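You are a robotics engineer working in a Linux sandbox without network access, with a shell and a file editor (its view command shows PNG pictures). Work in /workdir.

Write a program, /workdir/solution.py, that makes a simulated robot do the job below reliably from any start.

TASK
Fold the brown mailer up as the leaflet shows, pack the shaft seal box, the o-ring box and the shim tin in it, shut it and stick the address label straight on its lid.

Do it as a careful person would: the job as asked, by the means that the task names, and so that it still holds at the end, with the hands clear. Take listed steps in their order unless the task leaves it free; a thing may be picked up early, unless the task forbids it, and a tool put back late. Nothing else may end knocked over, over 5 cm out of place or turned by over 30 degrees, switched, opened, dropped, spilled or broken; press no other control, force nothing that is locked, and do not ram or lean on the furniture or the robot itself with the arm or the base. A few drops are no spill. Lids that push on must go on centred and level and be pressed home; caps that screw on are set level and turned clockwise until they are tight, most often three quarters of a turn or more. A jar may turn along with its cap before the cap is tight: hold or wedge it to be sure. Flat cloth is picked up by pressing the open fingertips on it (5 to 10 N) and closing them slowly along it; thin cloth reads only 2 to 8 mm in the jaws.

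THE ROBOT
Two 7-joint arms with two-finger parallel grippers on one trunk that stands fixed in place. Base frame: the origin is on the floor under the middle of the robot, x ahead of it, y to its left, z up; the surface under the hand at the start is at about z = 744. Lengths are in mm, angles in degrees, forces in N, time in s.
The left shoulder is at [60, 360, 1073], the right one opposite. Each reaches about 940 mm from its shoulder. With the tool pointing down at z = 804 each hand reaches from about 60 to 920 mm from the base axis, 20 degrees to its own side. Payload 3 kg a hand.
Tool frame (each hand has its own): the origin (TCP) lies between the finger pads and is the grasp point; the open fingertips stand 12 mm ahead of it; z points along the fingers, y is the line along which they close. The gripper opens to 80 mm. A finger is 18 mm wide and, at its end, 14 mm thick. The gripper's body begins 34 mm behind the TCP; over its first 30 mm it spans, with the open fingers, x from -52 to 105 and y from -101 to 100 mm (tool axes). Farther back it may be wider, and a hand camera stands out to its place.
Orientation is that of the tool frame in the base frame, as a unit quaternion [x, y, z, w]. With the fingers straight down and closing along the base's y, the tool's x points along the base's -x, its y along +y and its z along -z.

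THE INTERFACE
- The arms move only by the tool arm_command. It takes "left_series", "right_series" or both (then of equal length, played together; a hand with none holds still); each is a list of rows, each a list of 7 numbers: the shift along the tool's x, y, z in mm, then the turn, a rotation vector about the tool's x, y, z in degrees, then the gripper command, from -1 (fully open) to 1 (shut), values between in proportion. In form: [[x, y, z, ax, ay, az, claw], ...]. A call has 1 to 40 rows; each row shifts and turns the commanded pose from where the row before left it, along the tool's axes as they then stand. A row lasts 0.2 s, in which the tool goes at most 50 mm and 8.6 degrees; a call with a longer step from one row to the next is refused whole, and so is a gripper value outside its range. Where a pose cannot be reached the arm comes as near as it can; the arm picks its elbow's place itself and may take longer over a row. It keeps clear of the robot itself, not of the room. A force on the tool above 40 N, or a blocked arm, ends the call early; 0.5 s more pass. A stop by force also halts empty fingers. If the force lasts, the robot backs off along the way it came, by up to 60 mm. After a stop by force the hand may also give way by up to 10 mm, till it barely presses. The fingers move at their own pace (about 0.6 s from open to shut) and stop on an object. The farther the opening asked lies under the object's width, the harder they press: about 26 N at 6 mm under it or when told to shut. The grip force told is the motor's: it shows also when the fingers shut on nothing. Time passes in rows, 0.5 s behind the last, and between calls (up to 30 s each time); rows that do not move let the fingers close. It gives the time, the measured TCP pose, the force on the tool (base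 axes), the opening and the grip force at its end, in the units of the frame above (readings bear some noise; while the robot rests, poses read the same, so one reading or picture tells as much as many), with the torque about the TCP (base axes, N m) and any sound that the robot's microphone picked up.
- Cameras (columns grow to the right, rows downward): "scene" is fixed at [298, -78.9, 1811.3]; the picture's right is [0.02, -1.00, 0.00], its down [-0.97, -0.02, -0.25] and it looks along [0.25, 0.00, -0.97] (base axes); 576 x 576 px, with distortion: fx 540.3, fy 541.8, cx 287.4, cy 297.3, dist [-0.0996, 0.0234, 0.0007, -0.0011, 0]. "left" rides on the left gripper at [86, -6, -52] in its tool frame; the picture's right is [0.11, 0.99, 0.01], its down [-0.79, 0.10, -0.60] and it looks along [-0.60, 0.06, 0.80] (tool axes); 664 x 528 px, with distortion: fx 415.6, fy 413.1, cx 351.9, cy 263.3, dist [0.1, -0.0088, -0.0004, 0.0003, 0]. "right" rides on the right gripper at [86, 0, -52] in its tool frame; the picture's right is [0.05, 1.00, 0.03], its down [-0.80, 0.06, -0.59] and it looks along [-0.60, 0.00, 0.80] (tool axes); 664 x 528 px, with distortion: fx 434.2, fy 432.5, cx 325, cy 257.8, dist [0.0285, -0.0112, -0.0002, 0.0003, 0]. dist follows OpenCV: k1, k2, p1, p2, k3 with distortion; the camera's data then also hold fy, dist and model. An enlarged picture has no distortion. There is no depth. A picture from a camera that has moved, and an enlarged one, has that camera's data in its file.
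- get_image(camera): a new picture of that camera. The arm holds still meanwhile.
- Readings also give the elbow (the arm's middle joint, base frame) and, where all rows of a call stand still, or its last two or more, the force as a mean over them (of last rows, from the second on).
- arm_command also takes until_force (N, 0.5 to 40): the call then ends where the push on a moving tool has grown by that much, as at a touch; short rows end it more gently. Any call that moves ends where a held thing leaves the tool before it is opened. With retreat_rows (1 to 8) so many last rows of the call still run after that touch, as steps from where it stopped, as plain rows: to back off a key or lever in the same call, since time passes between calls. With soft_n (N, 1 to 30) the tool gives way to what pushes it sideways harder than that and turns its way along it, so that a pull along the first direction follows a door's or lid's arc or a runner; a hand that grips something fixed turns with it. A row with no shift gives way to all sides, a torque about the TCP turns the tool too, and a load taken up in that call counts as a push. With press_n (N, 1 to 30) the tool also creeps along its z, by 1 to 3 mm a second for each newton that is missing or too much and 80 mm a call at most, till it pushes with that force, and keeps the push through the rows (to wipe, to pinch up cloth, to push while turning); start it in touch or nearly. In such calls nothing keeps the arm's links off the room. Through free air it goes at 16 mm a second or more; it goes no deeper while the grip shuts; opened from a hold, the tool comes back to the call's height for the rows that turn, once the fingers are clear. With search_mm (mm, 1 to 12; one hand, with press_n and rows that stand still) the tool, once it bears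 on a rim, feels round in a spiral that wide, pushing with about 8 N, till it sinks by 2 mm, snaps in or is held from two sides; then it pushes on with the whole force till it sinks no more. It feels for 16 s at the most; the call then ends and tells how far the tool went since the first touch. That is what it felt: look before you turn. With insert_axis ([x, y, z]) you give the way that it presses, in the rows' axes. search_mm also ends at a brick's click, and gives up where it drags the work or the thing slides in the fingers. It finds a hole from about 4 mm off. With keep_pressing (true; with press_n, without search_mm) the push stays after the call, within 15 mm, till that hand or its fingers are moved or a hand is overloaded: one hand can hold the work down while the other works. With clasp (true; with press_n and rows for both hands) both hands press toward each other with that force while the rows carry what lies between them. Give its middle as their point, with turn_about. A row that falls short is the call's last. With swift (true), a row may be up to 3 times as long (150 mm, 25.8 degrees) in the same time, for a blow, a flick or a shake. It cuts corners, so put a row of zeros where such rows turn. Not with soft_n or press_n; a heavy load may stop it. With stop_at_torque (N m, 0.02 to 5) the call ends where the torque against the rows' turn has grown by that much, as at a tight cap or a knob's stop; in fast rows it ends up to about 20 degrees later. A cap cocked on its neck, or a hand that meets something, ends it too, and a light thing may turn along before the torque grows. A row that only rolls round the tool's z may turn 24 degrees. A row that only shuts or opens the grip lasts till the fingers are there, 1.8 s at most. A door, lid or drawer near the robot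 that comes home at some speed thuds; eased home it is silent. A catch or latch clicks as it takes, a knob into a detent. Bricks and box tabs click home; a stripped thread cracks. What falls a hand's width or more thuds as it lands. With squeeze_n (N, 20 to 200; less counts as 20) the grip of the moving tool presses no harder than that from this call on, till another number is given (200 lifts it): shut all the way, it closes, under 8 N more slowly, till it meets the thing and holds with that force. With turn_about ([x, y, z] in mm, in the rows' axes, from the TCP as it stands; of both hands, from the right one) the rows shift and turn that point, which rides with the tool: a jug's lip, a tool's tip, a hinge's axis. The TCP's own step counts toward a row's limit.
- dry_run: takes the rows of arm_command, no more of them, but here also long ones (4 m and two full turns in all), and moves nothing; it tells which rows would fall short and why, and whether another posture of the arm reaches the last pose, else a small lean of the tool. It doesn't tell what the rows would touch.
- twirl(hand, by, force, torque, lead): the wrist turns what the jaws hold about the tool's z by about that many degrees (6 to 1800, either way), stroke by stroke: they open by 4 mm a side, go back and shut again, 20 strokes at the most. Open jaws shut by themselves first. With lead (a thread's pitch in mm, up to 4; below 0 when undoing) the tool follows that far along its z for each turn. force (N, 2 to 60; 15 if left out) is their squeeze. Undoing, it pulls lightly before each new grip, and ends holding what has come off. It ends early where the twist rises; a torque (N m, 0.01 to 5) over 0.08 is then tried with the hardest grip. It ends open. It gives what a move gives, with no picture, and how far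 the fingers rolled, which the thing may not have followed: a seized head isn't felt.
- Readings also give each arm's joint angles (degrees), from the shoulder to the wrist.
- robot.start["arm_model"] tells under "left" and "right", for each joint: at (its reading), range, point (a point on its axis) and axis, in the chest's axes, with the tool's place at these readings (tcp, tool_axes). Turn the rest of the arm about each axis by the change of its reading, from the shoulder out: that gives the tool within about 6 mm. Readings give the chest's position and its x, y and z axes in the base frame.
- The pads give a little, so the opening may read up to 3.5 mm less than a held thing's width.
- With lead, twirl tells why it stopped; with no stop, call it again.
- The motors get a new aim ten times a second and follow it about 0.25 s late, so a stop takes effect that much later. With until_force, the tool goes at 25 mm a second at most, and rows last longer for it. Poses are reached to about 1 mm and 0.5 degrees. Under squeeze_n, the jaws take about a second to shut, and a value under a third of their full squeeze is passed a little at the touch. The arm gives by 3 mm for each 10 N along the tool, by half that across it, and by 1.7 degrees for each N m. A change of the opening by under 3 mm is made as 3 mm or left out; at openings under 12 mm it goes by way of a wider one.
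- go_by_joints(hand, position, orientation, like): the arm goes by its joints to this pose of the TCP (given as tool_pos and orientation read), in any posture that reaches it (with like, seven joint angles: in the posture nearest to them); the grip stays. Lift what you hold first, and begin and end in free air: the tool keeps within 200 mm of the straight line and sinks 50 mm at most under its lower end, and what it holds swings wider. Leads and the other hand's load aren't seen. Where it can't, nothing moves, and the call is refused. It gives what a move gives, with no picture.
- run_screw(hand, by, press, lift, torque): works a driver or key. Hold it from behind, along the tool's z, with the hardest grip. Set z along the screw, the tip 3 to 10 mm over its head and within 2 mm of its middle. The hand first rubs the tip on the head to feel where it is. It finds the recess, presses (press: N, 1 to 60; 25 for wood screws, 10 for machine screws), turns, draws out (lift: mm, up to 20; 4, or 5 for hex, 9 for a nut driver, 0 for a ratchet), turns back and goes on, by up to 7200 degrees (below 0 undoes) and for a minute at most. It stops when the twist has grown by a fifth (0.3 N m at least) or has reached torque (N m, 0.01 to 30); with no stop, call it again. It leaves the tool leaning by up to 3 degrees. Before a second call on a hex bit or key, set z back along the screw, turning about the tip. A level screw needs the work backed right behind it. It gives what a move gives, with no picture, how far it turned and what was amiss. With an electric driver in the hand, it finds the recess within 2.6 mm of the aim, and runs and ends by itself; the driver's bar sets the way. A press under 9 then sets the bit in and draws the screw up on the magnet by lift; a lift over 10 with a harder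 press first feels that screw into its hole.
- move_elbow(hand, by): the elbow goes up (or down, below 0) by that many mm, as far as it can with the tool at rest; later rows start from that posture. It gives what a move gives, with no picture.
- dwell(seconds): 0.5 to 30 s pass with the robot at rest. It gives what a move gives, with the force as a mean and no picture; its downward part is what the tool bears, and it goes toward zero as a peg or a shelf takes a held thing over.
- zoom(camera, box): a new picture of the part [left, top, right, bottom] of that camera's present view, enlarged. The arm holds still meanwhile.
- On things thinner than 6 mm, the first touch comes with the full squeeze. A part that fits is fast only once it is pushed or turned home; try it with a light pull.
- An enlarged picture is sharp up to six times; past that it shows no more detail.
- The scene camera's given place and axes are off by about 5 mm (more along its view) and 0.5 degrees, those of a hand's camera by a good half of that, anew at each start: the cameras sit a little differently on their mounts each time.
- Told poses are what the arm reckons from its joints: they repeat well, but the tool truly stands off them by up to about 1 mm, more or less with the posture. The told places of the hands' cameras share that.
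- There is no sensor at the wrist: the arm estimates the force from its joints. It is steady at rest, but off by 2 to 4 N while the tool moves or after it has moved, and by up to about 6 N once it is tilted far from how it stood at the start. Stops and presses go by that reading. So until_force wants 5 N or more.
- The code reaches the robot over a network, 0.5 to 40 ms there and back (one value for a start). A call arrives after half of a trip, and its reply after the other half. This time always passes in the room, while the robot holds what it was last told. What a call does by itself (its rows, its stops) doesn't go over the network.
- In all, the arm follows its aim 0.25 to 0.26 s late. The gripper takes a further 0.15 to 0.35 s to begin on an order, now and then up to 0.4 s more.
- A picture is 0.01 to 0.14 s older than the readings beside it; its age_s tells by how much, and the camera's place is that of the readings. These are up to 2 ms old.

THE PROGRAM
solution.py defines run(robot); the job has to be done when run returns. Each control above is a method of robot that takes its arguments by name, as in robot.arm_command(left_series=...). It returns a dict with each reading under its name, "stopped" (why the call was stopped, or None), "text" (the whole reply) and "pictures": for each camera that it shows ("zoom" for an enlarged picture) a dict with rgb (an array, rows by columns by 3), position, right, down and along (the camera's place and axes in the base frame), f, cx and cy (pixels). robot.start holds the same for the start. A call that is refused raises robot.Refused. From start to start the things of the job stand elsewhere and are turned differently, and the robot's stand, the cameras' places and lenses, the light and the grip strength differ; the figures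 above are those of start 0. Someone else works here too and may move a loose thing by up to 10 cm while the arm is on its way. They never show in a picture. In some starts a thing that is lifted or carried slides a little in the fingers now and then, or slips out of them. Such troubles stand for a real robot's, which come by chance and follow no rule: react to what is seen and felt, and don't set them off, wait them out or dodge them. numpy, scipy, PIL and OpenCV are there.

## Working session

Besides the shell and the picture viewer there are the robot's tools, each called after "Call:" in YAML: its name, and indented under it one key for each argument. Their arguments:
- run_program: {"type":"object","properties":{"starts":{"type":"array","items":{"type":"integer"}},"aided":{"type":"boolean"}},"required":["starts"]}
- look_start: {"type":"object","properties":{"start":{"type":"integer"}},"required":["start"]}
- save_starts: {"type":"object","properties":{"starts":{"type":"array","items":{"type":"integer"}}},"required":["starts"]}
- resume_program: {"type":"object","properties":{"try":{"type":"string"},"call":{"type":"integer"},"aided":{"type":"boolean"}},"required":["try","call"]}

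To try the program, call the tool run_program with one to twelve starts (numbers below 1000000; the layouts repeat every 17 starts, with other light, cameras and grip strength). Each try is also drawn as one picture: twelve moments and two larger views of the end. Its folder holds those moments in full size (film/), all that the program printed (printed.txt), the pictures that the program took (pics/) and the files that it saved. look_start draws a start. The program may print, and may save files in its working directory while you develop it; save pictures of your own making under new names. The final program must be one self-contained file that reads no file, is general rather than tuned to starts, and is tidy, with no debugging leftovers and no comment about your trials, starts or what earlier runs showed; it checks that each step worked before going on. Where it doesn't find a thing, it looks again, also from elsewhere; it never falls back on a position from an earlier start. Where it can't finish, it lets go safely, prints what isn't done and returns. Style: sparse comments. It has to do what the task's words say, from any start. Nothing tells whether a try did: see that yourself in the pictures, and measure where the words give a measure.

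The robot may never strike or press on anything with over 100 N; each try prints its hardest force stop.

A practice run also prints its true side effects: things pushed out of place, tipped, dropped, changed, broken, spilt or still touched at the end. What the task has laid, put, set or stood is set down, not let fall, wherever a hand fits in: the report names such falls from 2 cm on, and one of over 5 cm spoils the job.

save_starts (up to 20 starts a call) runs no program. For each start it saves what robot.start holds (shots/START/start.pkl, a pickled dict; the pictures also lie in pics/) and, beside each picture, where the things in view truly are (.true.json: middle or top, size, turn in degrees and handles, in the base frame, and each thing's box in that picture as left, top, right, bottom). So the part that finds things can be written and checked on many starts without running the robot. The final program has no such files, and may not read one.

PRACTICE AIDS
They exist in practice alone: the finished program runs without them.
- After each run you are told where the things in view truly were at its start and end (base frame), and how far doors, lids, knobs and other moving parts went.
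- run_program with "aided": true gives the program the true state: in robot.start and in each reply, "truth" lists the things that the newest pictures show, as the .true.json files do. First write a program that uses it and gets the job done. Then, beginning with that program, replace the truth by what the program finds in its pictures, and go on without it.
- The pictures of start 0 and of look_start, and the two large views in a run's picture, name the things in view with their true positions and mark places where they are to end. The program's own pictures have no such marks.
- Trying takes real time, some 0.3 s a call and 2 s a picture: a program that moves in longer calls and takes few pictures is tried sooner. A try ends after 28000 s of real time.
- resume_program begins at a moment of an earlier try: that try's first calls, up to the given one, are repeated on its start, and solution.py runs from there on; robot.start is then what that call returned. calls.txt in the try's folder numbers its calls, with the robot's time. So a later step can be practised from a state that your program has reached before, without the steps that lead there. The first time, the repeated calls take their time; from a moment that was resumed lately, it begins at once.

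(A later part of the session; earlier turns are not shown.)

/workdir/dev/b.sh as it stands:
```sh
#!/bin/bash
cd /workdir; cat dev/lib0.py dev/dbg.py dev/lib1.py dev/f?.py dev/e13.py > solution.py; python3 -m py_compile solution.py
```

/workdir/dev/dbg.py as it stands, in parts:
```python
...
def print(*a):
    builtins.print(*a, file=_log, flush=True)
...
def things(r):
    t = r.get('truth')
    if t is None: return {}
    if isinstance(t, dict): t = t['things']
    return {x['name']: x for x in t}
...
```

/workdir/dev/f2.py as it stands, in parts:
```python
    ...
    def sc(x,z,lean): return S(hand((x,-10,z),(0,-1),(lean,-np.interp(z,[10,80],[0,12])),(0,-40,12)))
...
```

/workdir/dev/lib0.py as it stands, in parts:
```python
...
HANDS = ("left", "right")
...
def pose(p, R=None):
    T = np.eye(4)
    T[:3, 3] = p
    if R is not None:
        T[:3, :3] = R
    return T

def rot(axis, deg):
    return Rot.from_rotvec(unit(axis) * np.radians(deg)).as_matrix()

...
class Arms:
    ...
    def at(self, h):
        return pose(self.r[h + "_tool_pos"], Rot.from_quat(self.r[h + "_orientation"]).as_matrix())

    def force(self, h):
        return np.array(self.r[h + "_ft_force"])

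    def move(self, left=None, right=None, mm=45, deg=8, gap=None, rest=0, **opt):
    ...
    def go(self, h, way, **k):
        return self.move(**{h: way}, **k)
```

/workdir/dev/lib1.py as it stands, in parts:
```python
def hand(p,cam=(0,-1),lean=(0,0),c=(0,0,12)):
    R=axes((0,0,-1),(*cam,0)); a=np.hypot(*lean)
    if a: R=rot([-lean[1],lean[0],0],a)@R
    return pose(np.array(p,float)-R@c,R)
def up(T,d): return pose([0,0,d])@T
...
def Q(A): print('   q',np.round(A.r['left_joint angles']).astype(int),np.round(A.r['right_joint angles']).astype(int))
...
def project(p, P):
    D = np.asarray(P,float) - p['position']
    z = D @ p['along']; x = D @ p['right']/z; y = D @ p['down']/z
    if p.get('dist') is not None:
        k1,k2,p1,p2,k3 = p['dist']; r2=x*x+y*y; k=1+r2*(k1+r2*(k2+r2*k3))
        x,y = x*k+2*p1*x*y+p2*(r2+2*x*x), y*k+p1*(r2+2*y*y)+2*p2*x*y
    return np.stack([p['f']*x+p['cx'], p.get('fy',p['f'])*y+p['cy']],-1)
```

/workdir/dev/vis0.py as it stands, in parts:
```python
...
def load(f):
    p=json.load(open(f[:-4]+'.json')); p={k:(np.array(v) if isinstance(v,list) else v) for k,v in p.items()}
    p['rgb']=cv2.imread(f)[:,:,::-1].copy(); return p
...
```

View /workdir/tmp/a.png

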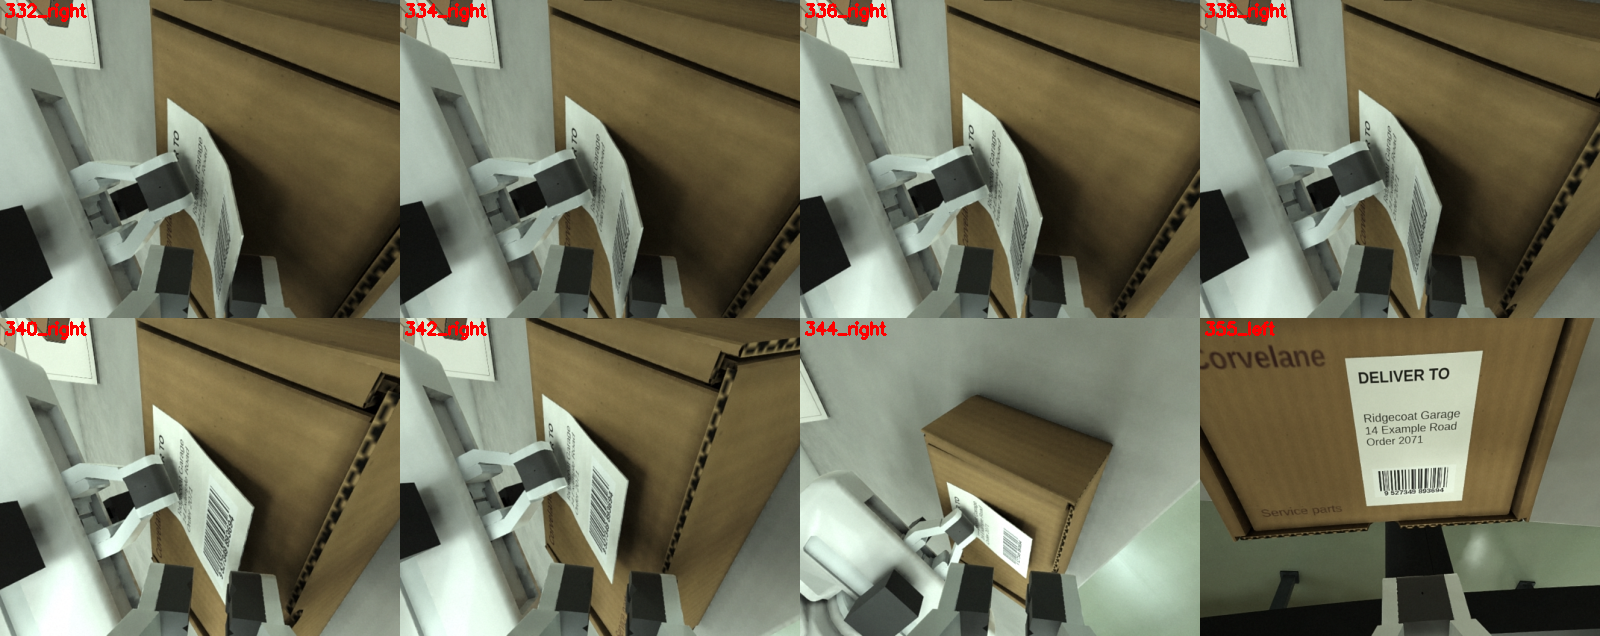

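Call:
save_starts:
  starts: [17,18,19,20,31,34,35,48]

```text
shots/17: start.pkl, pics/000_scene.true.json, pics/000_right.true.json, pics/000_left.true.json
shots/18: start.pkl, pics/000_scene.true.json, pics/000_right.true.json, pics/000_left.true.json
shots/19: start.pkl, pics/000_scene.true.json, pics/000_right.true.json, pics/000_left.true.json
shots/20: start.pkl, pics/000_scene.true.json, pics/000_right.true.json, pics/000_left.true.json
shots/31: start.pkl, pics/000_scene.true.json, pics/000_right.true.json, pics/000_left.true.json
shots/34: start.pkl, pics/000_scene.true.json, pics/000_right.true.json, pics/000_left.true.json
shots/35: start.pkl, pics/000_scene.true.json, pics/000_right.true.json, pics/000_left.true.json
shots/48: start.pkl, pics/000_scene.true.json, pics/000_right.true.json, pics/000_left.true.json
```

```bash
cd /workdir && cp dev/e13.py dev/e15_label.py && python3 - <<'E'
import json,glob,pickle,numpy as np
np.set_printoptions(precision=2,suppress=True)
for s in (0,17,34,1,18,35,14,31,48,3,20):
    T={}
    for f in glob.glob(f'shots/{s}/pics/*.true.json'):
        for x in json.load(open(f))['things']: T[x['name']]=x
    S=pickle.load(open(f'shots/{s}/start.pkl','rb')); p=S['pictures']['scene']
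    print(s,np.round(p['position']),np.array(p['along']),round(p['f']),np.round(S['left_tool_pos']),np.round(S['right_tool_pos']))
    print('   ',' '.join('%s%s%s y%d t%s'%(k[:5]+k[-3:],[int(v) for v in T[k]['centre']],[int(v) for v in T[k]['size']],T[k]['yaw'],T[k].get('tilt')) for k in ('brown mailer','shaft seal box','o-ring box','shim tin','label feeder','mailer leaflet') if k in T).replace(', ',' '))
P=[];H=[]
for s in range(21):
    S=pickle.load(open(f'shots/{s}/start.pkl','rb')); P.append(S['pictures']['scene']['position']); H.append(list(S['left_tool_pos'])+list(S['right_tool_pos']))
print(np.min(P,0),np.max(P,0),np.min(H,0),np.max(H,0))
E
```

```text
0 [ 298.  -79. 1811.] [ 0.25  0.   -0.97] 540 [ 577.  222. 1057.] [ 509. -257.  983.]
    brownler[491 -153 746][186 118 3] y-80 t0 shaftbox[556 132 754][51 51 19] y-136 t0 o-rinbox[678 228 753][73 47 18] y-42 t0 shim tin[584 208 752][44 44 16] y-35 t0 labelder[653 -391 782][120 118 75] y-129 t0
17 [ 411.  -72. 1836.] [ 0.12 -0.05 -0.99] 500 [ 501.  196. 1042.] [ 564. -339. 1072.]
    brownler[491 -153 746][186 118 3] y-80 t0 shaftbox[556 132 754][51 51 19] y-136 t0 o-rinbox[678 228 753][73 47 18] y-42 t0 shim tin[584 208 752][44 44 16] y-35 t0 labelder[653 -390 782][120 118 75] y-129 t0
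34 [ 412. -112. 1835.] [ 0.12  0.02 -0.99] 500 [ 637.  220. 1017.] [ 472. -294.  996.]
    brownler[491 -153 746][186 118 3] y-80 t0 shaftbox[556 132 754][51 51 19] y-136 t0 o-rinbox[678 228 753][73 47 18] y-42 t0 shim tin[584 208 752][44 44 16] y-35 t0 labelder[653 -391 782][120 118 75] y-129 t0
1 [ 185.  186. 2151.] [ 0.16 -0.13 -0.98] 619 [ 548.  365. 1044.] [621. -39. 977.]
    brownler[491 109 738][186 118 3] y-174 t0 shaftbox[460 314 746][54 54 19] y170 t0 o-rinbox[638 330 746][70 45 18] y-61 t0 shim tin[386 312 746][48 48 17] y-145 t0 mailelet[875 -53 870][420 193 265] y-98 t0
18 [ 240.   60. 1815.] [ 0.1  -0.08 -0.99] 452 [ 451.  304. 1018.] [ 405.  -64. 1079.]
    brownler[491 109 738][186 118 3] y-174 t0 shaftbox[460 314 746][54 54 19] y170 t0 o-rinbox[638 330 746][70 45 18] y-61 t0 shim tin[386 312 746][48 48 17] y-145 t0
35 [ 309.  134. 1822.] [ 0.08 -0.14 -0.99] 411 [ 428.  360. 1073.] [ 408.  -44. 1052.]
    brownler[491 109 738][186 118 3] y-174 t0 shaftbox[460 314 746][54 54 19] y170 t0 o-rinbox[638 330 746][70 45 18] y-61 t0 shim tin[386 312 746][48 48 17] y-145 t0
14 [ 475.  234. 1739.] [ 0.1  -0.31 -0.94] 526 [ 560.  335. 1033.] [ 540. -241. 1040.]
    brownler[509 -57 746][186 118 3] y-81 t0 shaftbox[648 323 754][49 49 19] y12 t0 o-rinbox[796 110 752][65 42 16] y170 t0 shim tin[636 228 753][45 45 17] y161 t0 labelder[656 -311 782][120 118 75] y-106 t0
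31 [ 426.   44. 1758.] [ 0.23  0.04 -0.97] 444 [ 470.  217. 1048.] [ 575. -240.  991.]
    brownler[509 -57 746][186 118 3] y-81 t0 shaftbox[648 323 754][49 49 19] y12 t0 o-rinbox[796 110 752][65 42 16] y170 t0 shim tin[636 228 753][45 45 17] y161 t0 labelder[656 -311 782][120 118 75] y-106 t0
48 [ 282. -303. 2040.] [ 0.27  0.2  -0.94] 699 [504. 189. 994.] [ 509. -248.  996.]
    brownler[509 -57 746][186 118 3] y-81 t0 shaftbox[648 323 754][49 49 19] y12 t0 o-rinbox[796 110 752][65 42 16] y170 t0 shim tin[636 228 753][45 45 17] y161 t0 labelder[657 -311 782][120 118 75] y-106 t0
3 [ 205.  196. 1813.] [ 0.25 -0.24 -0.94] 527 [ 436.  288. 1087.] [ 479.  -75. 1029.]
    brownler[557 -10 749][186 118 3] y43 t0 shaftbox[350 300 757][48 48 18] y125 t0 o-rinbox[479 342 757][72 47 18] y1 t0 shim tin[562 287 757][51 51 18] y91 t0
20 [ 191.  259. 1793.] [ 0.19 -0.31 -0.93] 592 [ 459.  322. 1069.] [ 619. -219. 1010.]
    brownler[557 -10 749][186 118 3] y43 t0 shaftbox[350 300 757][48 48 18] y124 t0 o-rinbox[480 341 757][72 47 18] y1 t0 shim tin[562 287 757][51 51 18] y91 t0 labelder[549 -364 785][120 118 75] y-117 t0 mailelet[840 -211 881][420 193 265] y-95 t0
[ -38.1 -219.7 1716.2] [ 499.7  307.7 2150.9] [ 382.8  177.2  976.9  405.3 -338.8  976.8] [ 624.3  551.7 1086.8  658.1   12.8 1094.9]
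```

```bash
cd /workdir && mkdir -p src && python3 - <<'E'
import json,glob,collections
N=collections.defaultdict(list)
for f in glob.glob('shots/*/pics/*.true.json'):
    for x in json.load(open(f))['things']:
        if 'mailer' not in x['name']: N[x['name']].append(x['centre']+x['size'])
import numpy as np
for k,v in N.items(): print(k,len(v),np.min(v,0),np.max(v,0))
E
cat > dev/e13.py <<'E'

def run(robot):
    import pickle
    A = Arms(robot); out={'start':robot.start,'pics':[]}; TH=dict(things(A.r))
    def keep(tag,r,c):
        TH.update(things(r)); out['pics'].append((tag,r['pictures'][c],{k:v for k,v in {**A.r,**r}.items() if k not in('pictures','truth')})); print(tag,sorted(r.keys()) if len(out['pics'])<3 else '')
    P={h:hand((200,760*s,1070),(-0.34,0.94*s)) for h,s in (('left',1),('right',-1))}
    W={h:hand((480,480*s,1070),(-0.8,0.6*s)) for h,s in (('left',1),('right',-1))}
    A.move(**{h:[W[h],P[h]] for h in HANDS}); Q(A)
    keep('scene',robot.get_image(camera='scene'),'scene'); sc=out['pics'][0][1]
    m=TH['brown mailer']; M=pose(m['centre'],rot([0,0,1],m['yaw'])); c=(M@[0,60,0,1])[:3]
    for q,r in ((c,270),((560,330,744),270),((600,-280,744),270)):
        uv=project(sc,np.array(q)+[(r*np.cos(a),r*np.sin(a),0) for a in np.arange(0,6.3,.4)]); n=sc['rgb'].shape[1]
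        w=min(np.ptp(uv,axis=0).max(),n); lo=np.clip((uv.min(0)+uv.max(0)-w)/2,0,n-w)
        keep('scene',robot.zoom(camera='scene',box=[int(v) for v in (*lo,*(lo+w))]),'zoom')
    for h,s in (('left',1),('right',-1)):
        A.go(h,W[h])
        for cam,lean,d in (((-1,0),-20,380),((0,s),20,450),((0,s),-10,260),((0.9,0.44*s),-15,340)):
            A.go(h,hand(c,cam,lean*np.array(cam),(86-.5*d,0,-52+.866*d)),rest=1); Q(A)
            keep(h,robot.get_image(camera=h),h)
        H=hand(M[:3,3]+[0,0,1.5],(0,s)); A.go(h,[up(H,150),up(H,12)],gap=0)
        A.go(h,up(H,-10),mm=2,until_force=6); print('touch',(A.at(h)@[0,0,12,1])[2],A.force(h),M[2,3],A.r['text'][-300:])
        A.go(h,up(H,6)); A.go(h,up(H,-3),mm=3,rest=3); print('touch',(A.at(h)@[0,0,12,1])[2],A.force(h))
        out['touch'+h]=(A.at(h)@[0,0,12,1])[2]
        A.go(h,[up(H,200),W[h],P[h]] if s>0 else up(H,20),gap=80)
    out['truth']=TH
    pickle.dump(out,open('out.pkl','wb'))
E
dev/b.sh
```

```text
shaft seal box 75 [350.  35. 741.  47.  47.  17.] [830. 507. 759.  54.  54.  19.]
o-ring box 75 [361. 101. 741.  63.  41.  16.] [796. 524. 758.  74.  48.  18.]
shim tin 75 [357. 166. 741.  44.  44.  16.] [783. 505. 758.  51.  51.  18.]
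address label 69 [ 342. -415.  807.   60.   85.    0.] [738. -91. 825.  60.  85.   0.]
label feeder 54 [ 496. -410.  770.  120.  118.   75.] [ 718. -180.  787.  120.  118.   75.]
```

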